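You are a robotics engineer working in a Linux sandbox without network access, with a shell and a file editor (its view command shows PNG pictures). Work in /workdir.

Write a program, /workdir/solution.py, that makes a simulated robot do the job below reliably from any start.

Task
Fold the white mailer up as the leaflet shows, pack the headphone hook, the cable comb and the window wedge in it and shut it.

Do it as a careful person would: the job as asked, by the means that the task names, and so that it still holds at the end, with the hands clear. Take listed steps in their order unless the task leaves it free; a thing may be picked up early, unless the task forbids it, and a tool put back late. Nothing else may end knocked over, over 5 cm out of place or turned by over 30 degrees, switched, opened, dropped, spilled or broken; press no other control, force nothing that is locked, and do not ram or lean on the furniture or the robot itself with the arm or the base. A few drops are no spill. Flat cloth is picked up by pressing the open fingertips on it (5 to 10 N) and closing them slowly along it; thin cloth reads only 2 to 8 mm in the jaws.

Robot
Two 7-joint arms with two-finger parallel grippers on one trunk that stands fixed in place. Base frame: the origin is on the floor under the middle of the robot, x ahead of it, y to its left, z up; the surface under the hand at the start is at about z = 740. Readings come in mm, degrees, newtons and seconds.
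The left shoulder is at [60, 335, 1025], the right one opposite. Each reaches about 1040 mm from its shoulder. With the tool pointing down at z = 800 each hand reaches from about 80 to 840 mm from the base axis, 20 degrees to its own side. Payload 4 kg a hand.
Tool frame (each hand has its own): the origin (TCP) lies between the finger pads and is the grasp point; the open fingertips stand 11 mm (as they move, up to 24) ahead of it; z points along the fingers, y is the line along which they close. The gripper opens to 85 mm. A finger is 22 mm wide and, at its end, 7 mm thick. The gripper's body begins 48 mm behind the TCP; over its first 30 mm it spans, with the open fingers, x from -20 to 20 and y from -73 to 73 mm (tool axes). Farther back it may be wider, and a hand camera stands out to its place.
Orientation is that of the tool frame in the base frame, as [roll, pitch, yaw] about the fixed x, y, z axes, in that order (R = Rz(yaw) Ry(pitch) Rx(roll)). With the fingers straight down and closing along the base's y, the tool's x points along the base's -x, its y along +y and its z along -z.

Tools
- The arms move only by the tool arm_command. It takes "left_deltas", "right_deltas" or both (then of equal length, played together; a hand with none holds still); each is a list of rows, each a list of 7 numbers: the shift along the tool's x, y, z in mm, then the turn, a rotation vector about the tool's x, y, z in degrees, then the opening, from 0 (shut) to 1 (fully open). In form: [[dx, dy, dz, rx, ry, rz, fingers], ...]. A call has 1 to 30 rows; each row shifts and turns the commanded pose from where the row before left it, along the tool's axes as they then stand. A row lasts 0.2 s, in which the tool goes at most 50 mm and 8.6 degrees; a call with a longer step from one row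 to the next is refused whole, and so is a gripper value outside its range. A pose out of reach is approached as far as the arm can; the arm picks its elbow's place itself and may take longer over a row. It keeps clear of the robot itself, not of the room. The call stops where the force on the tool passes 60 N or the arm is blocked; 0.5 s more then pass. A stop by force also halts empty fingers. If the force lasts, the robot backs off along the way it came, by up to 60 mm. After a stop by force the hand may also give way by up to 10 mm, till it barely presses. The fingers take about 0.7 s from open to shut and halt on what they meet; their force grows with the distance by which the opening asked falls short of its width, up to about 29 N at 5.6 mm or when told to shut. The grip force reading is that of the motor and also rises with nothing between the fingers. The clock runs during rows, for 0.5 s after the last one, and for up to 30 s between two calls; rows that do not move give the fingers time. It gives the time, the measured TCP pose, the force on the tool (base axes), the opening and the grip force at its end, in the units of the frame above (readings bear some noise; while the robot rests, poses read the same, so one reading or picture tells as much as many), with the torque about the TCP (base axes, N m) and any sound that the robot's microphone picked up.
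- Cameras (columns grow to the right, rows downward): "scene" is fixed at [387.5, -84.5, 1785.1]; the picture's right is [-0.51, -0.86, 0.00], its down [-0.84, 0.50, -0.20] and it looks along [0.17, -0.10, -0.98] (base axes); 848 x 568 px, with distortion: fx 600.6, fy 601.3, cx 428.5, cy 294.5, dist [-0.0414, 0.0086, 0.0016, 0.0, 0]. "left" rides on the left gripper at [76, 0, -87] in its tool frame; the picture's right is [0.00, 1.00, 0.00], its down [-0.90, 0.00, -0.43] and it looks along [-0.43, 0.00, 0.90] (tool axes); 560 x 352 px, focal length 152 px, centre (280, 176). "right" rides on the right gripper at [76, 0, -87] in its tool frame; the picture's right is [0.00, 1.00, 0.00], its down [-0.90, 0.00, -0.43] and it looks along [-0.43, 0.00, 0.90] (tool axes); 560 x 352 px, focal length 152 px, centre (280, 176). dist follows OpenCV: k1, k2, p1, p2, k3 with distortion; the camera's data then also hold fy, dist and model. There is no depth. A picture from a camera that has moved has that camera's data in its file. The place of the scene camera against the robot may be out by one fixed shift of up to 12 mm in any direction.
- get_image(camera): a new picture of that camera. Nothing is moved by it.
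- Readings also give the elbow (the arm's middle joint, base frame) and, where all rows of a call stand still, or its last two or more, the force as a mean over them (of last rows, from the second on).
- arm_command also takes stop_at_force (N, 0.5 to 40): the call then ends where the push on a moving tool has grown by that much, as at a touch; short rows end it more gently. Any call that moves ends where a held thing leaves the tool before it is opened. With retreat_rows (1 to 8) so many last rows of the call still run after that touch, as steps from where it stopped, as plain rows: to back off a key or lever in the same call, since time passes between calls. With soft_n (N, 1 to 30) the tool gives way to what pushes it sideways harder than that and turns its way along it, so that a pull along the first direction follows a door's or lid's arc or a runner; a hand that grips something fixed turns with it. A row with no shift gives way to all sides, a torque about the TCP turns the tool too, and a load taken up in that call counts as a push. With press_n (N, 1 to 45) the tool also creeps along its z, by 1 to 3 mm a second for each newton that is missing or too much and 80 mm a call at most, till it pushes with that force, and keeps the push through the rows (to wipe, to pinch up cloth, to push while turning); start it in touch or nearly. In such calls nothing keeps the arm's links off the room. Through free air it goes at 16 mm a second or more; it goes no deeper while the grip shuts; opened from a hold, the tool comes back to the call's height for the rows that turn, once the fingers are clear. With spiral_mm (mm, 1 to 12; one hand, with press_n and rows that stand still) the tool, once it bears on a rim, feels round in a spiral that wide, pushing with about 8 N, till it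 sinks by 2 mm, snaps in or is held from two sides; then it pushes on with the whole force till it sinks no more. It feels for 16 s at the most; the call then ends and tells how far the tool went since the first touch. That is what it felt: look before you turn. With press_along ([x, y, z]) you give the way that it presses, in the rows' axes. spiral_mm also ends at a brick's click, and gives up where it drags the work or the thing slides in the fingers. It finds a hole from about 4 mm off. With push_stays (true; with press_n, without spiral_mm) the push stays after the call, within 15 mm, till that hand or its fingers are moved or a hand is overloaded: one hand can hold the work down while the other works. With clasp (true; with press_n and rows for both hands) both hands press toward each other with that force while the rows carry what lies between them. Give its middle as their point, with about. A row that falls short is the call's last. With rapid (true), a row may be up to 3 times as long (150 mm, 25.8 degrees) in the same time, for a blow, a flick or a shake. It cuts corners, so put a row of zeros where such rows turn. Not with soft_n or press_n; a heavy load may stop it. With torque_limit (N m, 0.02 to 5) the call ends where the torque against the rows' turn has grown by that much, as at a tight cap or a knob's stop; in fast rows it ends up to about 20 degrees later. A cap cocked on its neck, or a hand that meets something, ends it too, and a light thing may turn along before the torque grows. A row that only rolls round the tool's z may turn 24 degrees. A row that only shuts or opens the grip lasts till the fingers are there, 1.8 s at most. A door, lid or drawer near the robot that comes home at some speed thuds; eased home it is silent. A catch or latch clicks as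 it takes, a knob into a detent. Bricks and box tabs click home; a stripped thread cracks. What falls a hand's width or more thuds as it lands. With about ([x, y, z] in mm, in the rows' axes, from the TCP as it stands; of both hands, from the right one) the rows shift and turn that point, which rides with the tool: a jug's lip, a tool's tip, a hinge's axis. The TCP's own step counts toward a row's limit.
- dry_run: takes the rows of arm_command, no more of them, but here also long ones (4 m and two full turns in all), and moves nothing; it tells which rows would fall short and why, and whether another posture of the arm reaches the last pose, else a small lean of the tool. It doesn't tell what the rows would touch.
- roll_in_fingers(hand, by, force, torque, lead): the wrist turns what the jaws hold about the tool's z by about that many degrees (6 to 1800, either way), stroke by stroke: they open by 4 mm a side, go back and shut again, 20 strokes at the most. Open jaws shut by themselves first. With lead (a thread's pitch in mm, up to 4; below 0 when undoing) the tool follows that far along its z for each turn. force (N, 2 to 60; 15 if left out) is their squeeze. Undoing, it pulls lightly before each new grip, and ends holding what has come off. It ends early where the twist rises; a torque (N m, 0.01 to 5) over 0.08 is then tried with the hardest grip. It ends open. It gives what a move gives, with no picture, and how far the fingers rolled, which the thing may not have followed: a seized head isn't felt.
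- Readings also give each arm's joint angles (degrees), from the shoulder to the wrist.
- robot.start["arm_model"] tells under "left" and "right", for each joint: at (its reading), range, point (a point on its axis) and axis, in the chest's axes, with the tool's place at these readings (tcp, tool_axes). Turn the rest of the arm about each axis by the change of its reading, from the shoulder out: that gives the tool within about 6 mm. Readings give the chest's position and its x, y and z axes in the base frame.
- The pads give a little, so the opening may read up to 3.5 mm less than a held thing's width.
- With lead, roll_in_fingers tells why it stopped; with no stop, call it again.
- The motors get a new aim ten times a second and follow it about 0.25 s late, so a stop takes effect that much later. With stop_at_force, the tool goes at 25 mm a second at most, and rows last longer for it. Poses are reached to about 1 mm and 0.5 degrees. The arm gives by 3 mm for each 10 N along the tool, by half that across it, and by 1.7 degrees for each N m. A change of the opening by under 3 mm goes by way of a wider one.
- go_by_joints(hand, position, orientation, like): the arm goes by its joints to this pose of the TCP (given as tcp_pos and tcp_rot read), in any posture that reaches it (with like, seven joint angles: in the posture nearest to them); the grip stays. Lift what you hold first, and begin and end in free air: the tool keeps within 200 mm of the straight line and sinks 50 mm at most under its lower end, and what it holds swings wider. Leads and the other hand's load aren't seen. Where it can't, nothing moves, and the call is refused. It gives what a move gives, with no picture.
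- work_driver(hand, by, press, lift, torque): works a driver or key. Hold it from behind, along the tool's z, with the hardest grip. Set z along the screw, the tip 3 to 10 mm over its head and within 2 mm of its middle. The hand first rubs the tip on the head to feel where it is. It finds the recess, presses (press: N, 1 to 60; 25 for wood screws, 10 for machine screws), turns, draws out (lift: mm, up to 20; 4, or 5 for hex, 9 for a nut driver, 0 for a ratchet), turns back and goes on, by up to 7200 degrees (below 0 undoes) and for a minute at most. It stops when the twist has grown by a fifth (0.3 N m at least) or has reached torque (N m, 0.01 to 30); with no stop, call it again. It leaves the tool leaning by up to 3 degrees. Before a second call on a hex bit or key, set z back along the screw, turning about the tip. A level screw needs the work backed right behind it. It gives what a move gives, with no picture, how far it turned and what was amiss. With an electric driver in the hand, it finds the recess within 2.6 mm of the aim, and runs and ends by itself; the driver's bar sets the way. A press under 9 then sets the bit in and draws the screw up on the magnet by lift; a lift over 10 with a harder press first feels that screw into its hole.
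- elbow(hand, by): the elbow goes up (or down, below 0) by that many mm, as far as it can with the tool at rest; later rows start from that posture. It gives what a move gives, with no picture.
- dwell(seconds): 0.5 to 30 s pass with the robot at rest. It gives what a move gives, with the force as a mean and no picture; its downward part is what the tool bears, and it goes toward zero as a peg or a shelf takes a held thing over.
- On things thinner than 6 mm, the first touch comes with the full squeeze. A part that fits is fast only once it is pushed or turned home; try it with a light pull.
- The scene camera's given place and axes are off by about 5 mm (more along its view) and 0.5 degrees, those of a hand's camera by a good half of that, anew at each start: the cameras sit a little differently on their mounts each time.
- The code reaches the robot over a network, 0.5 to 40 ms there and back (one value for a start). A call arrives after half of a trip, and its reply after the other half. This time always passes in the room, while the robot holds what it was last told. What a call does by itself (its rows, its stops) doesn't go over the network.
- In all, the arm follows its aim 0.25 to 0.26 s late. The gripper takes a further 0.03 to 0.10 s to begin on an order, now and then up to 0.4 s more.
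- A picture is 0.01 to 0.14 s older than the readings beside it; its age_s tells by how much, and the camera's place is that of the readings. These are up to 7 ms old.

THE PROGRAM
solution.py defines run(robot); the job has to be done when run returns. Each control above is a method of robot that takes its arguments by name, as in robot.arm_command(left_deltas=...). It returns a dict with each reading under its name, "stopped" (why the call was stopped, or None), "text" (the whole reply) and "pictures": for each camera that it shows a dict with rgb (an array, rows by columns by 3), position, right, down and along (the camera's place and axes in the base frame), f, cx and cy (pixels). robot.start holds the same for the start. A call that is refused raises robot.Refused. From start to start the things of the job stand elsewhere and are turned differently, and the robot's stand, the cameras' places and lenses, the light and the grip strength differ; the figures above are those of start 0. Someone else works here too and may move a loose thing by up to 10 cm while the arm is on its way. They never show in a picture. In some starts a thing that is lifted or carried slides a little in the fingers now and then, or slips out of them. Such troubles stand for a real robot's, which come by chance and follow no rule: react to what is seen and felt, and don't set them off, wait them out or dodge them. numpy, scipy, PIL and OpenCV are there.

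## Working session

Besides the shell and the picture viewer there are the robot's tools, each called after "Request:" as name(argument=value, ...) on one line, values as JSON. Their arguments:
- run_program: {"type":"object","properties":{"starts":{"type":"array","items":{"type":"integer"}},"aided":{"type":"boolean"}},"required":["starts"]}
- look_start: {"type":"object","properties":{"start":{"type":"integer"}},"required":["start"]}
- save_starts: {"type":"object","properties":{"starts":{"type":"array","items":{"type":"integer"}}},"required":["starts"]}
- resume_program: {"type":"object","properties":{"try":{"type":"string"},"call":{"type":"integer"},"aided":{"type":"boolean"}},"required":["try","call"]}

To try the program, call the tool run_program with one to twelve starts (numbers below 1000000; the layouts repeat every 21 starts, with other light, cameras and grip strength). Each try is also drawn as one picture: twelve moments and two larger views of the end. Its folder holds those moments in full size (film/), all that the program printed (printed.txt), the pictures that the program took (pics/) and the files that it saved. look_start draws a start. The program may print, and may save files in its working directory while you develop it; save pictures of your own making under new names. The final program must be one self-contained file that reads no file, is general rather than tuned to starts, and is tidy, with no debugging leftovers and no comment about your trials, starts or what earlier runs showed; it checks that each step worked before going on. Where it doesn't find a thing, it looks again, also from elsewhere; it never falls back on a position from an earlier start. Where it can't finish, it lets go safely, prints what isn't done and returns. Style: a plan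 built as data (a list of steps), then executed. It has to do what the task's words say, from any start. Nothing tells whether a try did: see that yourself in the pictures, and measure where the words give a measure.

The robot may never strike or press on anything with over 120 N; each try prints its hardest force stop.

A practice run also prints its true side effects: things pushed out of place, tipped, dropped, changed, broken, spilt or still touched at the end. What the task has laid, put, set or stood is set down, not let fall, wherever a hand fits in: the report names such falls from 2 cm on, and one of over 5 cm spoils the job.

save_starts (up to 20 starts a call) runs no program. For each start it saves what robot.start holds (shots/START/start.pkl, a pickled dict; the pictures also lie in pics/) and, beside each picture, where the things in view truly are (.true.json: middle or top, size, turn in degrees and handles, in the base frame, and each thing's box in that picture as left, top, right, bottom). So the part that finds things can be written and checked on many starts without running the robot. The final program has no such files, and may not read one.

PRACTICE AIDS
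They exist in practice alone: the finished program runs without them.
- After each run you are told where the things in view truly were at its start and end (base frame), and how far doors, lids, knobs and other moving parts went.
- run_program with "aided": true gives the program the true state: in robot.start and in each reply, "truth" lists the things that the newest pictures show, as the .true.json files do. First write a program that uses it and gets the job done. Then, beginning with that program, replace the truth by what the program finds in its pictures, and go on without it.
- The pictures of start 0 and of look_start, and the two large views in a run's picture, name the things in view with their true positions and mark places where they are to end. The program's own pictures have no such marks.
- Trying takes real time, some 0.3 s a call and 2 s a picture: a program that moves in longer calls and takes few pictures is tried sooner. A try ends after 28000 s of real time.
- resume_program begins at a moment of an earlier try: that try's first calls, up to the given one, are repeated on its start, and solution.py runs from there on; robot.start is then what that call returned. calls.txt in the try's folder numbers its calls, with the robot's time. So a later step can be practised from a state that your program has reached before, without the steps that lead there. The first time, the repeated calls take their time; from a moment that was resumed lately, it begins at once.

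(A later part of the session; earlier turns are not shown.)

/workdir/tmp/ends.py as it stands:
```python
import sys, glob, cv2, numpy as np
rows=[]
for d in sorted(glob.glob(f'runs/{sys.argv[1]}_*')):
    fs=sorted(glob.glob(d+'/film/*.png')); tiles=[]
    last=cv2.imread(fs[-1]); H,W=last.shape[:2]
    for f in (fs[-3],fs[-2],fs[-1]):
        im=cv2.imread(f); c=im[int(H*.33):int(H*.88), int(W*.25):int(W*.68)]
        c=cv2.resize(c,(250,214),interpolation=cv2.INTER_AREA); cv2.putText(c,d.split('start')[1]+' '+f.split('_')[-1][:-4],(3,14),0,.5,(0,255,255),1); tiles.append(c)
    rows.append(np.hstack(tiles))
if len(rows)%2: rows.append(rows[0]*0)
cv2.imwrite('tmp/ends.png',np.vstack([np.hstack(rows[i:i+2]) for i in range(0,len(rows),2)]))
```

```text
truly, parts that move: white mailer left wall top turns from 90 (shut) to 0 (open) degrees: 0 at the start, -1.3 to 99.1 on the way, 92.9 at the end; white mailer left outer wall turns from 90 (shut) to 0 (open) degrees: -0 at the start, -0.1 to 90.4 on the way, 89.6 at the end; white mailer left inner wall turns from 90 (shut) to 0 (open) degrees: 0 at the start, 0 to 108 on the way, 86.5 at the end; white mailer left back ear turns from 90 (shut) to 0 (open) degrees: 0 at the start, -32.5 to 157.6 on the way, 89.5 at the end; white mailer right front ear turns from 90 (shut) to 0 (open) degrees: -0 at the start, -3.3 to 158.9 on the way, 89.5 at the end; white mailer left front ear turns from 90 (shut) to 0 (open) degrees: -0 at the start, -3.3 to 159.5 on the way, 89.5 at the end; white mailer left lid wing turns from 90 (shut) to 0 (open) degrees: 0 at the start, 0 to 169.2 on the way, 97.4 at the end; white mailer back wall turns from 90 (shut) to 0 (open) degrees: -0 at the start, -0.1 to 149.4 on the way, 89.9 at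 the end

start 299: the program ran to its end; ended at 643 s after 463 calls; force stops 0; side effects: none; picture: runs/062_start299/film.png
truly, at the start (base frame, mm): white mailer middle [557.0, -41.0, 741.0], turned -62.0 degrees; headphone hook middle [557.0, -318.0, 748.0], turned -71.0 degrees; white mailer inside top [561.0, -39.0, 743.0], turned -62.0 degrees; cable comb middle [747.0, 212.0, 748.0], turned -49.0 degrees; window wedge middle [684.0, -424.0, 748.0], turned -52.0 degrees; white mailer left inner wall middle [466.0, 131.0, 741.0], turned to 0.0 degrees (shut 90.0, open 0.0); white mailer left wall top middle [482.0, 100.0, 741.0], turned to 0.0 degrees (shut 90.0, open 0.0); white mailer left back ear middle [580.0, 101.0, 741.0], turned to 0.0 degrees (shut 90.0, open 0.0); white mailer left outer wall middle [499.0, 70.0, 741.0], turned to -0.0 degrees (shut 90.0, open 0.0); white mailer left lid wing middle [663.0, 134.0, 741.0], turned to 0.0 degrees (shut 90.0, open 0.0); white mailer left front ear middle [427.0, 20.0, 741.0], turned to -0.0 degrees (shut 90.0, open 0.0); white mailer back wall middle [635.0, 0.0, 741.0], turned to -0.0 degrees (shut 90.0, open 0.0); white mailer right front ear middle [534.0, -183.0, 741.0], turned to -0.0 degrees (shut 90.0, open 0.0); white mailer lid middle [711.0, 40.0, 741.0], turned to -0.0 degrees (shut 90.0, open 0.0); white mailer front wall middle [479.0, -82.0, 741.0], turned to 0.0 degrees (shut 90.0, open 0.0); white mailer right wall top middle [632.0, -182.0, 741.0], turned to 0.0 degrees (shut 90.0, open 0.0)
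truly, at the end (base frame, mm): white mailer middle [566.0, -3.0, 741.0], turned -88.0 degrees; white mailer right wall top middle [569.0, -93.0, 805.0], turned to 84.4 degrees (shut 90.0, open 0.0); white mailer left wall top middle [563.0, 87.0, 805.0], turned to 89.6 degrees (shut 90.0, open 0.0); white mailer right outer wall middle [569.0, -96.0, 773.0], turned to 89.6 degrees (shut 90.0, open 0.0); white mailer left outer wall middle [563.0, 91.0, 773.0], turned to 89.6 degrees (shut 90.0, open 0.0); white mailer right inner wall middle [568.0, -89.0, 774.0], turned to 94.9 degrees (shut 90.0, open 0.0); white mailer right lid wing middle [569.0, -81.0, 780.0], turned to 98.0 degrees (shut 90.0, open 0.0); white mailer left inner wall middle [564.0, 84.0, 774.0], turned to 89.8 degrees (shut 90.0, open 0.0); white mailer lid middle [567.0, -3.0, 803.0], turned to 90.8 degrees (shut 90.0, open 0.0); white mailer tuck flap middle [512.0, -4.0, 774.0], turned to 88.7 degrees (shut 90.0, open 0.0); white mailer front wall middle [508.0, -4.0, 773.0], turned to 88.0 degrees (shut 90.0, open 0.0); white mailer back wall middle [622.0, -1.0, 773.0], turned to 90.5 degrees (shut 90.0, open 0.0)
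truly, parts that move: white mailer left inner wall turns from 90 (shut) to 0 (open) degrees: 0 at the start, 0 to 109.7 on the way, 89.8 at the end; white mailer left wall top turns from 90 (shut) to 0 (open) degrees: 0 at the start, -1.3 to 90.6 on the way, 89.6 at the end; white mailer left back ear turns from 90 (shut) to 0 (open) degrees: 0 at the start, -28.5 to 158.3 on the way, 89.5 at the end; white mailer left outer wall turns from 90 (shut) to 0 (open) degrees: -0 at the start, -0 to 90.4 on the way, 89.6 at the end; white mailer left lid wing turns from 90 (shut) to 0 (open) degrees: 0 at the start, 0 to 165.6 on the way, 95.3 at the end; white mailer left front ear turns from 90 (shut) to 0 (open) degrees: -0 at the start, -1.1 to 162.5 on the way, 89.5 at the end; white mailer back wall turns from 90 (shut) to 0 (open) degrees: -0 at the start, -0.2 to 148.4 on the way, 90.5 at the end; white mailer right front ear turns from 90 (shut) to 0 (open) degrees: -0 at the start, -1.1 to 160.4 on the way, 89.5 at the end

start 302: the program ran to its end; ended at 775 s after 601 calls; force stops 0; side effects: none; picture: runs/062_start302/film.png
truly, at the start (base frame, mm): white mailer middle [634.0, 8.0, 741.0], turned 74.0 degrees; headphone hook middle [572.0, -291.0, 748.0], turned -46.0 degrees; white mailer inside top [631.0, 9.0, 743.0], turned 74.0 degrees; cable comb middle [572.0, 311.0, 748.0], turned 18.0 degrees; window wedge middle [713.0, -199.0, 748.0], turned 47.0 degrees; white mailer left inner wall middle [580.0, -178.0, 741.0], turned to 0.0 degrees (shut 90.0, open 0.0); white mailer left wall top middle [590.0, -145.0, 741.0], turned to 0.0 degrees (shut 90.0, open 0.0); white mailer left back ear middle [519.0, -78.0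, 741.0], turned to 0.0 degrees (shut 90.0, open 0.0); white mailer left outer wall middle [600.0, -112.0, 741.0], turned to -0.0 degrees (shut 90.0, open 0.0); white mailer right lid wing middle [496.0, 158.0, 741.0], turned to 0.0 degrees (shut 90.0, open 0.0); white mailer tuck flap middle [388.0, 80.0, 741.0], turned to -0.0 degrees (shut 90.0, open 0.0); white mailer left lid wing middle [437.0, -44.0, 741.0], turned to 0.0 degrees (shut 90.0, open 0.0); white mailer lid middle [467.0, 57.0, 741.0], turned to -0.0 degrees (shut 90.0, open 0.0); white mailer left front ear middle [686.0, -126.0, 741.0], turned to -0.0 degrees (shut 90.0, open 0.0); white mailer right back ear middle [583.0, 143.0, 741.0], turned to 0.0 degrees (shut 90.0, open 0.0); white mailer back wall middle [550.0, 33.0, 741.0], turned to -0.0 degrees (shut 90.0, open 0.0)
truly, at the end (base frame, mm): white mailer middle [576.0, 16.0, 741.0], turned -89.0 degrees; white mailer right wall top middle [578.0, -74.0, 804.0], turned to 91.0 degrees (shut 90.0, open 0.0); white mailer left wall top middle [573.0, 106.0, 804.0], turned to 93.0 degrees (shut 90.0, open 0.0); white mailer left outer wall middle [573.0, 110.0, 773.0], turned to 89.6 degrees (shut 90.0, open 0.0); white mailer right outer wall middle [578.0, -77.0, 773.0], turned to 89.6 degrees (shut 90.0, open 0.0); white mailer right inner wall middle [578.0, -70.0, 773.0], turned to 88.4 degrees (shut 90.0, open 0.0); white mailer left inner wall middle [573.0, 103.0, 773.0], turned to 86.4 degrees (shut 90.0, open 0.0); white mailer right lid wing middle [579.0, -62.0, 780.0], turned to 98.2 degrees (shut 90.0, open 0.0); white mailer lid middle [576.0, 16.0, 803.0], turned to 91.0 degrees (shut 90.0, open 0.0); white mailer tuck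 flap middle [522.0, 15.0, 773.0], turned to 88.5 degrees (shut 90.0, open 0.0); white mailer front wall middle [518.0, 15.0, 773.0], turned to 88.0 degrees (shut 90.0, open 0.0); white mailer back wall middle [632.0, 17.0, 773.0], turned to 90.6 degrees (shut 90.0, open 0.0); leaflet middle [899.0, 162.0, 873.0], turned -73.0 degrees
truly, parts that move: white mailer left inner wall turns from 90 (shut) to 0 (open) degrees: 0 at the start, 0 to 108.8 on the way, 86.4 at the end; white mailer left wall top turns from 90 (shut) to 0 (open) degrees: 0 at the start, -1.2 to 98.1 on the way, 93 at the end; white mailer left back ear turns from 90 (shut) to 0 (open) degrees: 0 at the start, -31.7 to 154.4 on the way, 89.5 at the end; white mailer left outer wall turns from 90 (shut) to 0 (open) degrees: -0 at the start, -0 to 90.4 on the way, 89.6 at the end; white mailer right lid wing turns from 90 (shut) to 0 (open) degrees: 0 at the start, 0 to 172 on the way, 98.2 at the end; white mailer tuck flap turns from 90 (shut) to 0 (open) degrees: -0 at the start, -0 to 115.6 on the way, 88.5 at the end; white mailer left lid wing turns from 90 (shut) to 0 (open) degrees: 0 at the start, 0 to 165.2 on the way, 94.5 at the end; white mailer lid turns from 90 (shut) to 0 (open) degrees: -0 at the start, -7.2 to 91 on the way, 91 at the end

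start 303: the program ran to its end; ended at 653 s after 478 calls; force stops 0; side effects: none; picture: runs/062_start303/film.png
truly, at the start (base frame, mm): white mailer middle [506.0, 53.0, 741.0], turned -90.0 degrees; headphone hook middle [598.0, -248.0, 748.0], turned 156.0 degrees; white mailer inside top [510.0, 53.0, 743.0], turned -90.0 degrees; cable comb middle [725.0, 258.0, 748.0], turned -5.0 degrees; window wedge middle [635.0, -130.0, 748.0], turned 28.0 degrees; white mailer left inner wall middle [505.0, 247.0, 741.0], turned to 0.0 degrees (shut 90.0, open 0.0); white mailer left wall top middle [505.0, 213.0, 741.0], turned to 0.0 degrees (shut 90.0, open 0.0); white mailer left outer wall middle [505.0, 178.0, 741.0], turned to -0.0 degrees (shut 90.0, open 0.0); white mailer left front ear middle [419.0, 168.0, 741.0], turned to -0.0 degrees (shut 90.0, open 0.0); white mailer right inner wall middle [507.0, -141.0, 741.0], turned to 0.0 degrees (shut 90.0, open 0.0); white mailer right wall top middle [507.0, -107.0, 741.0], turned to 0.0 degrees (shut 90.0, open 0.0); white mailer left back ear middle [592.0, 169.0, 741.0], turned to 0.0 degrees (shut 90.0, open 0.0); white mailer right front ear middle [420.0, -62.0, 741.0], turned to -0.0 degrees (shut 90.0, open 0.0); white mailer right outer wall middle [507.0, -72.0, 741.0], turned to -0.0 degrees (shut 90.0, open 0.0); white mailer front wall middle [418.0, 53.0, 741.0], turned to 0.0 degrees (shut 90.0, open 0.0); white mailer right back ear middle [593.0, -61.0, 741.0], turned to 0.0 degrees (shut 90.0, open 0.0)
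truly, at the end (base frame, mm): white mailer middle [574.0, 23.0, 741.0], turned -89.0 degrees; white mailer right wall top middle [576.0, -67.0, 804.0], turned to 90.8 degrees (shut 90.0, open 0.0); white mailer left wall top middle [572.0, 114.0, 804.0], turned to 93.3 degrees (shut 90.0, open 0.0); white mailer right outer wall middle [576.0, -70.0, 773.0], turned to 89.6 degrees (shut 90.0, open 0.0); white mailer left outer wall middle [571.0, 117.0, 773.0], turned to 89.6 degrees (shut 90.0, open 0.0); white mailer right lid wing middle [577.0, -56.0, 781.0], turned to 95.9 degrees (shut 90.0, open 0.0); white mailer right inner wall middle [576.0, -63.0, 773.0], turned to 88.6 degrees (shut 90.0, open 0.0); white mailer left lid wing middle [573.0, 103.0, 781.0], turned to 97.2 degrees (shut 90.0, open 0.0); white mailer left inner wall middle [572.0, 110.0, 773.0], turned to 86.1 degrees (shut 90.0, open 0.0); white mailer lid middle [575.0, 24.0, 804.0], turned to 90.0 degrees (shut 90.0, open 0.0); white mailer tuck flap middle [520.0, 22.0, 776.0], turned to 89.6 degrees (shut 90.0, open 0.0); white mailer front wall middle [517.0, 22.0, 773.0], turned to 89.5 degrees (shut 90.0, open 0.0); white mailer back wall middle [630.0, 25.0, 773.0], turned to 90.2 degrees (shut 90.0, open 0.0)
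truly, parts that move: white mailer left inner wall turns from 90 (shut) to 0 (open) degrees: 0 at the start, 0 to 108.9 on the way, 86.1 at the end; white mailer left wall top turns from 90 (shut) to 0 (open) degrees: 0 at the start, -1.3 to 98.2 on the way, 93.3 at the end; white mailer left outer wall turns from 90 (shut) to 0 (open) degrees: -0 at the start, -0.1 to 90.4 on the way, 89.6 at the end; white mailer left front ear turns from 90 (shut) to 0 (open) degrees: -0 at the start, -4.7 to 164.1 on the way, 89.5 at the end; white mailer right inner wall turns from 90 (shut) to 0 (open) degrees: 0 at the start, 0 to 122 on the way, 88.6 at the end; white mailer right wall top turns from 90 (shut) to 0 (open) degrees: 0 at the start, 0 to 92.6 on the way, 90.8 at the end; white mailer left back ear turns from 90 (shut) to 0 (open) degrees: 0 at the start, -33.9 to 155.2 on the way, 89.5 at the end; white mailer right front ear turns from 90 (shut) to 0 (open) degrees: -0 at the start, -4.7 to 159.5 on the way, 89.5 at the end

start 304: the program ran to its end; ended at 666 s after 461 calls; force stops 0; side effects: none; picture: runs/062_start304/film.png
truly, at the start (base frame, mm): white mailer middle [498.0, -157.0, 741.0], turned -75.0 degrees; headphone hook middle [715.0, -377.0, 748.0], turned -25.0 degrees; white mailer inside top [502.0, -156.0, 743.0], turned -75.0 degrees; cable comb middle [672.0, 113.0, 748.0], turned 21.0 degrees; window wedge middle [787.0, -270.0, 748.0], turned -8.0 degrees; white mailer left back ear middle [552.0, -23.0, 741.0], turned to 0.0 degrees (shut 90.0, open 0.0); white mailer right inner wall middle [549.0, -344.0, 741.0], turned to 0.0 degrees (shut 90.0, open 0.0); white mailer right wall top middle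 [540.0, -311.0, 741.0], turned to 0.0 degrees (shut 90.0, open 0.0); white mailer left inner wall middle [448.0, 31.0, 741.0], turned to 0.0 degrees (shut 90.0, open 0.0); white mailer left wall top middle [457.0, -3.0, 741.0], turned to 0.0 degrees (shut 90.0, open 0.0); white mailer right front ear middle [444.0, -290.0, 741.0], turned to -0.0 degrees (shut 90.0, open 0.0); white mailer left outer wall middle [466.0, -36.0, 741.0], turned to -0.0 degrees (shut 90.0, open 0.0); white mailer left lid wing middle [640.0, -10.0, 741.0], turned to 0.0 degrees (shut 90.0, open 0.0); white mailer right outer wall middle [531.0, -278.0, 741.0], turned to -0.0 degrees (shut 90.0, open 0.0); white mailer back wall middle [583.0, -134.0, 741.0], turned to -0.0 degrees (shut 90.0, open 0.0); white mailer left front ear middle [385.0, -68.0, 741.0], turned to -0.0 degrees (shut 90.0, open 0.0)
truly, at the end (base frame, mm): white mailer middle [577.0, -5.0, 741.0], turned -87.0 degrees; white mailer right wall top middle [582.0, -95.0, 804.0], turned to 93.1 degrees (shut 90.0, open 0.0); white mailer left wall top middle [571.0, 85.0, 804.0], turned to 92.6 degrees (shut 90.0, open 0.0); white mailer right outer wall middle [582.0, -98.0, 773.0], turned to 89.6 degrees (shut 90.0, open 0.0); white mailer left outer wall middle [571.0, 89.0, 773.0], turned to 89.6 degrees (shut 90.0, open 0.0); white mailer left lid wing middle [572.0, 75.0, 781.0], turned to 94.7 degrees (shut 90.0, open 0.0); white mailer right lid wing middle [582.0, -84.0, 781.0], turned to 95.8 degrees (shut 90.0, open 0.0); white mailer left inner wall middle [572.0, 82.0, 773.0], turned to 86.8 degrees (shut 90.0, open 0.0); white mailer lid middle [577.0, -5.0, 804.0], turned to 89.1 degrees (shut 90.0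, open 0.0); white mailer tuck flap middle [523.0, -8.0, 776.0], turned to 90.5 degrees (shut 90.0, open 0.0); white mailer front wall middle [520.0, -8.0, 773.0], turned to 89.1 degrees (shut 90.0, open 0.0); white mailer back wall middle [633.0, -1.0, 773.0], turned to 91.2 degrees (shut 90.0, open 0.0)
truly, parts that move: white mailer left back ear turns from 90 (shut) to 0 (open) degrees: 0 at the start, -35.7 to 156.7 on the way, 89.5 at the end; white mailer right inner wall turns from 90 (shut) to 0 (open) degrees: 0 at the start, 0 to 121.4 on the way, 86.3 at the end; white mailer right wall top turns from 90 (shut) to 0 (open) degrees: 0 at the start, 0 to 94.2 on the way, 93.1 at the end; white mailer left inner wall turns from 90 (shut) to 0 (open) degrees: 0 at the start, 0 to 109.5 on the way, 86.8 at the end; white mailer left wall top turns from 90 (shut) to 0 (open) degrees: 0 at the start, -1.2 to 98 on the way, 92.6 at the end; white mailer right front ear turns from 90 (shut) to 0 (open) degrees: -0 at the start, -4.9 to 156.9 on the way, 89.5 at the end; white mailer left outer wall turns from 90 (shut) to 0 (open) degrees: -0 at the start, -0 to 90.4 on the way, 89.6 at the end; white mailer left lid wing turns from 90 (shut) to 0 (open) degrees: 0 at the start, 0 to 165.4 on the way, 94.7 at the end

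start 307: the program ran to its end; ended at 661 s after 482 calls; force stops 0; side effects: none; picture: runs/062_start307/film.png
truly, at the start (base frame, mm): white mailer middle [495.0, 50.0, 741.0], turned -108.0 degrees; headphone hook middle [774.0, -230.0, 748.0], turned -90.0 degrees; white mailer inside top [498.0, 49.0, 743.0], turned -108.0 degrees; cable comb middle [756.0, 283.0, 748.0], turned -49.0 degrees; window wedge middle [570.0, -171.0, 748.0], turned -160.0 degrees; white mailer right inner wall middle [434.0, -134.0, 741.0], turned to 0.0 degrees (shut 90.0, open 0.0); white mailer right wall top middle [445.0, -101.0, 741.0], turned to 0.0 degrees (shut 90.0, open 0.0); white mailer right outer wall middle [456.0, -68.0, 741.0], turned to -0.0 degrees (shut 90.0, open 0.0); white mailer left front ear middle [448.0, 187.0, 741.0], turned to -0.0 degrees (shut 90.0, open 0.0); white mailer right back ear middle [541.0, -86.0, 741.0], turned to 0.0 degrees (shut 90.0, open 0.0); white mailer right front ear middle [376.0, -32.0, 741.0], turned to -0.0 degrees (shut 90.0, open 0.0); white mailer front wall middle [411.0, 78.0, 741.0], turned to 0.0 degrees (shut 90.0, open 0.0); white mailer left outer wall middle [533.0, 169.0, 741.0], turned to -0.0 degrees (shut 90.0, open 0.0); white mailer left wall top middle [544.0, 202.0, 741.0], turned to 0.0 degrees (shut 90.0, open 0.0); white mailer left inner wall middle [555.0, 235.0, 741.0], turned to 0.0 degrees (shut 90.0, open 0.0); white mailer right lid wing middle [628.0, -104.0, 741.0], turned to 0.0 degrees (shut 90.0, open 0.0)
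truly, at the end (base frame, mm): white mailer middle [576.0, 22.0, 741.0], turned -88.0 degrees; white mailer right wall top middle [579.0, -68.0, 805.0], turned to 88.7 degrees (shut 90.0, open 0.0); white mailer left wall top middle [574.0, 113.0, 804.0], turned to 92.7 degrees (shut 90.0, open 0.0); white mailer right outer wall middle [579.0, -71.0, 773.0], turned to 89.6 degrees (shut 90.0, open 0.0); white mailer left outer wall middle [574.0, 116.0, 773.0], turned to 89.6 degrees (shut 90.0, open 0.0); white mailer right inner wall middle [579.0, -64.0, 774.0], turned to 90.6 degrees (shut 90.0, open 0.0); white mailer right lid wing middle [580.0, -56.0, 780.0], turned to 97.7 degrees (shut 90.0, open 0.0); white mailer left inner wall middle [574.0, 109.0, 773.0], turned to 86.6 degrees (shut 90.0, open 0.0); white mailer lid middle [578.0, 22.0, 803.0], turned to 91.5 degrees (shut 90.0, open 0.0); white mailer tuck flap middle [523.0, 21.0, 774.0], turned to 88.0 degrees (shut 90.0, open 0.0); white mailer front wall middle [519.0, 21.0, 773.0], turned to 88.9 degrees (shut 90.0, open 0.0); white mailer back wall middle [633.0, 24.0, 773.0], turned to 89.8 degrees (shut 90.0, open 0.0)
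truly, parts that move: white mailer right inner wall turns from 90 (shut) to 0 (open) degrees: 0 at the start, 0 to 121.5 on the way, 90.6 at the end; white mailer right wall top turns from 90 (shut) to 0 (open) degrees: 0 at the start, 0 to 90.5 on the way, 88.7 at the end; white mailer right outer wall turns from 90 (shut) to 0 (open) degrees: -0 at the start, -0.1 to 90.4 on the way, 89.6 at the end; white mailer left front ear turns from 90 (shut) to 0 (open) degrees: -0 at the start, -5 to 162.1 on the way, 89.5 at the end; white mailer right back ear turns from 90 (shut) to 0 (open) degrees: 0 at the start, -35.7 to 157.6 on the way, 89.6 at the end; white mailer right front ear turns from 90 (shut) to 0 (open) degrees: -0 at the start, -5 to 160.6 on the way, 89.5 at the end; white mailer front wall turns from 90 (shut) to 0 (open) degrees: 0 at the start, 0 to 137.3 on the way, 88.9 at the end; white mailer left outer wall turns from 90 (shut) to 0 (open) degrees: -0 at the start, -0.1 to 90.4 on the way, 89.6 at the end

start 311: the program ran to its end; ended at 653 s after 478 calls; force stops 0; side effects: none; picture: runs/062_start311/film.png
truly, at the start (base frame, mm): white mailer middle [576.0, -19.0, 741.0], turned -107.0 degrees; headphone hook middle [632.0, -395.0, 748.0], turned -97.0 degrees; white mailer inside top [580.0, -20.0, 743.0], turned -107.0 degrees; cable comb middle [601.0, 286.0, 748.0], turned 123.0 degrees; window wedge middle [856.0, -303.0, 748.0], turned 117.0 degrees; white mailer right inner wall middle [521.0, -205.0, 741.0], turned to 0.0 degrees (shut 90.0, open 0.0); white mailer right wall top middle [531.0, -172.0, 741.0], turned to 0.0 degrees (shut 90.0, open 0.0); white mailer right outer wall middle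 [541.0, -138.0, 741.0], turned to -0.0 degrees (shut 90.0, open 0.0); white mailer right back ear middle [626.0, -154.0, 741.0], turned to 0.0 degrees (shut 90.0, open 0.0); white mailer right lid wing middle [714.0, -170.0, 741.0], turned to 0.0 degrees (shut 90.0, open 0.0); white mailer right front ear middle [460.0, -104.0, 741.0], turned to -0.0 degrees (shut 90.0, open 0.0); white mailer left front ear middle [526.0, 116.0, 741.0], turned to -0.0 degrees (shut 90.0, open 0.0); white mailer front wall middle [492.0, 7.0, 741.0], turned to 0.0 degrees (shut 90.0, open 0.0); white mailer back wall middle [661.0, -44.0, 741.0], turned to -0.0 degrees (shut 90.0, open 0.0); white mailer left outer wall middle [612.0, 101.0, 741.0], turned to -0.0 degrees (shut 90.0, open 0.0); white mailer left wall top middle [622.0, 135.0, 741.0], turned to 0.0 degrees (shut 90.0, open 0.0)
truly, at the end (base frame, mm): white mailer middle [571.0, -4.0, 741.0], turned -87.0 degrees; white mailer right wall top middle [575.0, -94.0, 804.0], turned to 91.7 degrees (shut 90.0, open 0.0); white mailer left wall top middle [567.0, 86.0, 804.0], turned to 92.6 degrees (shut 90.0, open 0.0); white mailer right outer wall middle [575.0, -97.0, 773.0], turned to 89.6 degrees (shut 90.0, open 0.0); white mailer left outer wall middle [567.0, 90.0, 773.0], turned to 89.6 degrees (shut 90.0, open 0.0); white mailer right lid wing middle [575.0, -83.0, 781.0], turned to 96.7 degrees (shut 90.0, open 0.0); white mailer right inner wall middle [574.0, -90.0, 773.0], turned to 87.7 degrees (shut 90.0, open 0.0); white mailer left inner wall middle [567.0, 83.0, 773.0], turned to 86.7 degrees (shut 90.0, open 0.0); white mailer lid middle [571.0, -4.0, 804.0], turned to 90.1 degrees (shut 90.0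, open 0.0); white mailer tuck flap middle [517.0, -6.0, 775.0], turned to 89.5 degrees (shut 90.0, open 0.0); white mailer front wall middle [514.0, -6.0, 773.0], turned to 89.6 degrees (shut 90.0, open 0.0); white mailer back wall middle [627.0, -1.0, 773.0], turned to 90.8 degrees (shut 90.0, open 0.0)
truly, parts that move: white mailer right inner wall turns from 90 (shut) to 0 (open) degrees: 0 at the start, 0 to 120.3 on the way, 87.7 at the end; white mailer right wall top turns from 90 (shut) to 0 (open) degrees: 0 at the start, 0 to 94.6 on the way, 91.7 at the end; white mailer right outer wall turns from 90 (shut) to 0 (open) degrees: -0 at the start, -0 to 90.4 on the way, 89.6 at the end; white mailer right back ear turns from 90 (shut) to 0 (open) degrees: 0 at the start, -34.9 to 157.6 on the way, 89.8 at the end; white mailer right lid wing turns from 90 (shut) to 0 (open) degrees: 0 at the start, 0 to 170.2 on the way, 96.7 at the end; white mailer right front ear turns from 90 (shut) to 0 (open) degrees: -0 at the start, -4.8 to 159.6 on the way, 89.6 at the end; white mailer left front ear turns from 90 (shut) to 0 (open) degrees: -0 at the start, -4.8 to 163.4 on the way, 89.5 at the end; white mailer front wall turns from 90 (shut) to 0 (open) degrees: 0 at the start, 0 to 137.2 on the way, 89.6 at the end

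start 312: the program ran to its end; ended at 690 s after 522 calls; force stops 0; side effects: none; picture: runs/062_start312/film.png
truly, at the start (base frame, mm): white mailer middle [492.0, 4.0, 741.0], turned -85.0 degrees; headphone hook middle [601.0, -299.0, 748.0], turned 107.0 degrees; white mailer inside top [496.0, 4.0, 743.0], turned -85.0 degrees; cable comb middle [636.0, 273.0, 748.0], turned -154.0 degrees; window wedge middle [779.0, -191.0, 748.0], turned -167.0 degrees; white mailer left back ear middle [568.0, 126.0, 741.0], turned to 0.0 degrees (shut 90.0, open 0.0); white mailer left outer wall middle [481.0, 128.0, 741.0], turned to -0.0 degrees (shut 90.0, open 0.0); white mailer left wall top middle [478.0, 163.0, 741.0], turned to 0.0 degrees (shut 90.0, open 0.0); white mailer left inner wall middle [475.0, 197.0, 741.0], turned to 0.0 degrees (shut 90.0, open 0.0); white mailer right inner wall middle [509.0, -189.0, 741.0], turned to 0.0 degrees (shut 90.0, open 0.0); white mailer left lid wing middle [657.0, 124.0, 741.0], turned to 0.0 degrees (shut 90.0, open 0.0); white mailer left front ear middle [395.0, 111.0, 741.0], turned to -0.0 degrees (shut 90.0, open 0.0); white mailer back wall middle [580.0, 12.0, 741.0], turned to -0.0 degrees (shut 90.0, open 0.0); white mailer right wall top middle [506.0, -155.0, 741.0], turned to 0.0 degrees (shut 90.0, open 0.0); white mailer right outer wall middle [503.0, -121.0, 741.0], turned to -0.0 degrees (shut 90.0, open 0.0); white mailer right front ear middle [415.0, -118.0, 741.0], turned to -0.0 degrees (shut 90.0, open 0.0)
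truly, at the end (base frame, mm): white mailer middle [565.0, 17.0, 741.0], turned -89.0 degrees; white mailer left wall top middle [563.0, 107.0, 805.0], turned to 89.6 degrees (shut 90.0, open 0.0); white mailer right wall top middle [567.0, -73.0, 805.0], turned to 87.2 degrees (shut 90.0, open 0.0); white mailer left outer wall middle [563.0, 111.0, 773.0], turned to 89.6 degrees (shut 90.0, open 0.0); white mailer right outer wall middle [567.0, -76.0, 773.0], turned to 89.6 degrees (shut 90.0, open 0.0); white mailer left inner wall middle [563.0, 104.0, 774.0], turned to 89.7 degrees (shut 90.0, open 0.0); white mailer right inner wall middle [567.0, -69.0, 774.0], turned to 92.2 degrees (shut 90.0, open 0.0); white mailer right lid wing middle [570.0, -62.0, 780.0], turned to 97.2 degrees (shut 90.0, open 0.0); white mailer lid middle [568.0, 17.0, 803.0], turned to 92.1 degrees (shut 90.0, open 0.0); white mailer tuck flap middle [512.0, 16.0, 774.0], turned to 87.3 degrees (shut 90.0, open 0.0); white mailer front wall middle [508.0, 16.0, 773.0], turned to 89.2 degrees (shut 90.0, open 0.0); white mailer back wall middle [622.0, 19.0, 773.0], turned to 89.1 degrees (shut 90.0, open 0.0)
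truly, parts that move: white mailer left back ear turns from 90 (shut) to 0 (open) degrees: 0 at the start, -33.6 to 155.5 on the way, 89.5 at the end; white mailer left outer wall turns from 90 (shut) to 0 (open) degrees: -0 at the start, -0 to 90.4 on the way, 89.6 at the end; white mailer left wall top turns from 90 (shut) to 0 (open) degrees: 0 at the start, -1.2 to 91 on the way, 89.6 at the end; white mailer left inner wall turns from 90 (shut) to 0 (open) degrees: 0 at the start, 0 to 109.3 on the way, 89.7 at the end; white mailer right inner wall turns from 90 (shut) to 0 (open) degrees: 0 at the start, 0 to 121 on the way, 92.2 at the end; white mailer left lid wing turns from 90 (shut) to 0 (open) degrees: 0 at the start, -0.2 to 169.4 on the way, 97.4 at the end; white mailer left front ear turns from 90 (shut) to 0 (open) degrees: -0 at the start, -5.6 to 161.9 on the way, 90.1 at the end; white mailer back wall turns from 90 (shut) to 0 (open) degrees: -0 at the start, -0.1 to 149.7 on the way, 89.1 at the end

start 313: the program ran to its end; ended at 695 s after 513 calls; force stops 0; side effects: none; picture: runs/062_start313/film.png
truly, at the start (base frame, mm): white mailer middle [447.0, 56.0, 741.0], turned -86.0 degrees; headphone hook middle [611.0, -168.0, 748.0], turned -150.0 degrees; white mailer inside top [451.0, 56.0, 743.0], turned -86.0 degrees; cable comb middle [625.0, 294.0, 748.0], turned 46.0 degrees; window wedge middle [744.0, -267.0, 748.0], turned -122.0 degrees; white mailer left inner wall middle [434.0, 250.0, 741.0], turned to 0.0 degrees (shut 90.0, open 0.0); white mailer left wall top middle [436.0, 216.0, 741.0], turned to 0.0 degrees (shut 90.0, open 0.0); white mailer left outer wall middle [439.0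, 181.0, 741.0], turned to -0.0 degrees (shut 90.0, open 0.0); white mailer left back ear middle [526.0, 177.0, 741.0], turned to 0.0 degrees (shut 90.0, open 0.0); white mailer left front ear middle [353.0, 165.0, 741.0], turned to -0.0 degrees (shut 90.0, open 0.0); white mailer left lid wing middle [614.0, 173.0, 741.0], turned to 0.0 degrees (shut 90.0, open 0.0); white mailer back wall middle [535.0, 62.0, 741.0], turned to -0.0 degrees (shut 90.0, open 0.0); white mailer lid middle [621.0, 68.0, 741.0], turned to -0.0 degrees (shut 90.0, open 0.0); white mailer right inner wall middle [461.0, -137.0, 741.0], turned to 0.0 degrees (shut 90.0, open 0.0); white mailer front wall middle [360.0, 50.0, 741.0], turned to 0.0 degrees (shut 90.0, open 0.0); white mailer right wall top middle [458.0, -103.0, 741.0], turned to 0.0 degrees (shut 90.0, open 0.0)
truly, at the end (base frame, mm): white mailer middle [578.0, 30.0, 741.0], turned -90.0 degrees; white mailer left wall top middle [578.0, 121.0, 804.0], turned to 93.3 degrees (shut 90.0, open 0.0); white mailer right wall top middle [579.0, -60.0, 805.0], turned to 89.2 degrees (shut 90.0, open 0.0); white mailer left front ear middle [544.0, 120.0, 774.0], turned to 89.5 degrees (shut 90.0, open 0.0); white mailer right front ear middle [545.0, -60.0, 774.0], turned to 89.5 degrees (shut 90.0, open 0.0); white mailer left outer wall middle [578.0, 124.0, 773.0], turned to 89.6 degrees (shut 90.0, open 0.0); white mailer right outer wall middle [579.0, -63.0, 773.0], turned to 89.5 degrees (shut 90.0, open 0.0); white mailer left inner wall middle [578.0, 117.0, 773.0], turned to 86.0 degrees (shut 90.0, open 0.0); white mailer right lid wing middle [582.0, -51.0, 780.0], turned to 90.3 degrees (shut 90.0, open 0.0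); white mailer right inner wall middle [579.0, -56.0, 774.0], turned to 90.2 degrees (shut 90.0, open 0.0); white mailer lid middle [581.0, 31.0, 803.0], turned to 92.6 degrees (shut 90.0, open 0.0); white mailer tuck flap middle [526.0, 30.0, 774.0], turned to 86.5 degrees (shut 90.0, open 0.0); white mailer front wall middle [519.0, 30.0, 773.0], turned to 85.2 degrees (shut 90.0, open 0.0); white mailer back wall middle [636.0, 31.0, 773.0], turned to 88.7 degrees (shut 90.0, open 0.0)
truly, parts that move: white mailer left inner wall turns from 90 (shut) to 0 (open) degrees: 0 at the start, 0 to 108.9 on the way, 86 at the end; white mailer left wall top turns from 90 (shut) to 0 (open) degrees: 0 at the start, -1.2 to 99.1 on the way, 93.3 at the end; white mailer left outer wall turns from 90 (shut) to 0 (open) degrees: -0 at the start, -0.1 to 90.4 on the way, 89.6 at the end; white mailer left back ear turns from 90 (shut) to 0 (open) degrees: 0 at the start, -38.5 to 156.1 on the way, 89.5 at the end; white mailer left front ear turns from 90 (shut) to 0 (open) degrees: -0 at the start, -6 to 162.3 on the way, 89.5 at the end; white mailer left lid wing turns from 90 (shut) to 0 (open) degrees: 0 at the start, 0 to 171.6 on the way, 98.4 at the end; white mailer back wall turns from 90 (shut) to 0 (open) degrees: -0 at the start, -0.1 to 150.9 on the way, 88.7 at the end; white mailer lid turns from 90 (shut) to 0 (open) degrees: -0 at the start, -6.7 to 92.6 on the way, 92.6 at the end

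start 314: the program ran to its end; ended at 683 s after 477 calls; force stops 0; side effects: none; picture: runs/062_start314/film.png
truly, at the start (base frame, mm): white mailer middle [552.0, -50.0, 741.0], turned -63.0 degrees; headphone hook middle [721.0, -305.0, 748.0], turned 22.0 degrees; white mailer inside top [556.0, -48.0, 743.0], turned -63.0 degrees; cable comb middle [716.0, 305.0, 748.0], turned 111.0 degrees; window wedge middle [765.0, -163.0, 748.0], turned 166.0 degrees; white mailer left inner wall middle [464.0, 123.0, 741.0], turned to 0.0 degrees (shut 90.0, open 0.0); white mailer left wall top middle [480.0, 92.0, 741.0], turned to 0.0 degrees (shut 90.0, open 0.0); white mailer left back ear middle [577.0, 91.0, 741.0], turned to 0.0 degrees (shut 90.0, open 0.0); white mailer left outer wall middle [496.0, 61.0, 741.0], turned to -0.0 degrees (shut 90.0, open 0.0); white mailer right front ear middle [527.0, -192.0, 741.0], turned to -0.0 degrees (shut 90.0, open 0.0); white mailer left lid wing middle [660.0, 123.0, 741.0], turned to 0.0 degrees (shut 90.0, open 0.0); white mailer right outer wall middle [609.0, -162.0, 741.0], turned to -0.0 degrees (shut 90.0, open 0.0); white mailer left front ear middle [423.0, 13.0, 741.0], turned to -0.0 degrees (shut 90.0, open 0.0); white mailer right wall top middle [624.0, -193.0, 741.0], turned to 0.0 degrees (shut 90.0, open 0.0); white mailer front wall middle [474.0, -90.0, 741.0], turned to 0.0 degrees (shut 90.0, open 0.0); white mailer right inner wall middle [640.0, -223.0, 741.0], turned to 0.0 degrees (shut 90.0, open 0.0)
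truly, at the end (base frame, mm): white mailer middle [565.0, 0.0, 741.0], turned -89.0 degrees; white mailer left wall top middle [563.0, 90.0, 804.0], turned to 92.6 degrees (shut 90.0, open 0.0); white mailer right wall top middle [567.0, -90.0, 805.0], turned to 88.7 degrees (shut 90.0, open 0.0); white mailer left outer wall middle [563.0, 94.0, 773.0], turned to 89.6 degrees (shut 90.0, open 0.0); white mailer right outer wall middle [568.0, -93.0, 773.0], turned to 89.5 degrees (shut 90.0, open 0.0); white mailer right inner wall middle [567.0, -86.0, 774.0], turned to 90.7 degrees (shut 90.0, open 0.0); white mailer left inner wall middle [564.0, 86.0, 773.0], turned to 86.8 degrees (shut 90.0, open 0.0); white mailer right lid wing middle [571.0, -78.0, 779.0], turned to 98.8 degrees (shut 90.0, open 0.0); white mailer lid middle [568.0, 0.0, 802.0], turned to 93.4 degrees (shut 90.0, open 0.0); white mailer front wall middle [508.0, -1.0, 773.0], turned to 88.6 degrees (shut 90.0, open 0.0); white mailer tuck flap middle [513.0, -1.0, 772.0], turned to 85.9 degrees (shut 90.0, open 0.0); white mailer back wall middle [623.0, 1.0, 773.0], turned to 88.7 degrees (shut 90.0, open 0.0)
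truly, parts that move: white mailer left inner wall turns from 90 (shut) to 0 (open) degrees: 0 at the start, 0 to 109 on the way, 86.8 at the end; white mailer left wall top turns from 90 (shut) to 0 (open) degrees: 0 at the start, -1.3 to 98.1 on the way, 92.6 at the end; white mailer left back ear turns from 90 (shut) to 0 (open) degrees: 0 at the start, -31 to 157.8 on the way, 89.5 at the end; white mailer left outer wall turns from 90 (shut) to 0 (open) degrees: -0 at the start, -0.1 to 90.4 on the way, 89.6 at the end; white mailer right front ear turns from 90 (shut) to 0 (open) degrees: -0 at the start, -2.6 to 158.9 on the way, 89.6 at the end; white mailer left lid wing turns from 90 (shut) to 0 (open) degrees: 0 at the start, 0 to 164.1 on the way, 93.5 at the end; white mailer right outer wall turns from 90 (shut) to 0 (open) degrees: -0 at the start, -0 to 90.4 on the way, 89.5 at the end; white mailer left front ear turns from 90 (shut) to 0 (open) degrees: -0 at the start, -2.6 to 161.8 on the way, 89.5 at the end
```

```bash
cd /workdir; for r in runs/062_*; do echo -n "$r: "; grep -E "PRINT|Error|DONE|FAILED" $r/log.txt | cut -c1-150 | tr '\n' ';'; echo; done; python3 tmp/ends.py 062
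```

```text
runs/062_start295: 479 DONE;
runs/062_start297: 460 DONE;
runs/062_start298: 477 DONE;
runs/062_start299: 463 DONE;
runs/062_start302: 441 PRINT pack the headphone hook: the headphone hook is not in the fingers;601 DONE;
runs/062_start303: 478 DONE;
runs/062_start304: 461 DONE;
runs/062_start307: 64 PRINT get the cable comb out of the way: the move has stopped: stopped in row 18 (left hand): the held thing left the tool; the commanded pose is n;482 DONE;
runs/062_start311: 61 PRINT get the window wedge out of the way: the window wedge is not where it was seen;478 DONE;
runs/062_start312: 56 PRINT get the cable comb out of the way: the cable comb is not where it was seen;347 PRINT pack the headphone hook: the headphone hook is not where it was seen;412 PRINT pack the window wedge: the window wedge is not where it was seen;522 DONE;
runs/062_start313: 107 PRINT fold the front wall up: the front panel stands at only 5 degrees;513 DONE;
runs/062_start314: 477 DONE;
```

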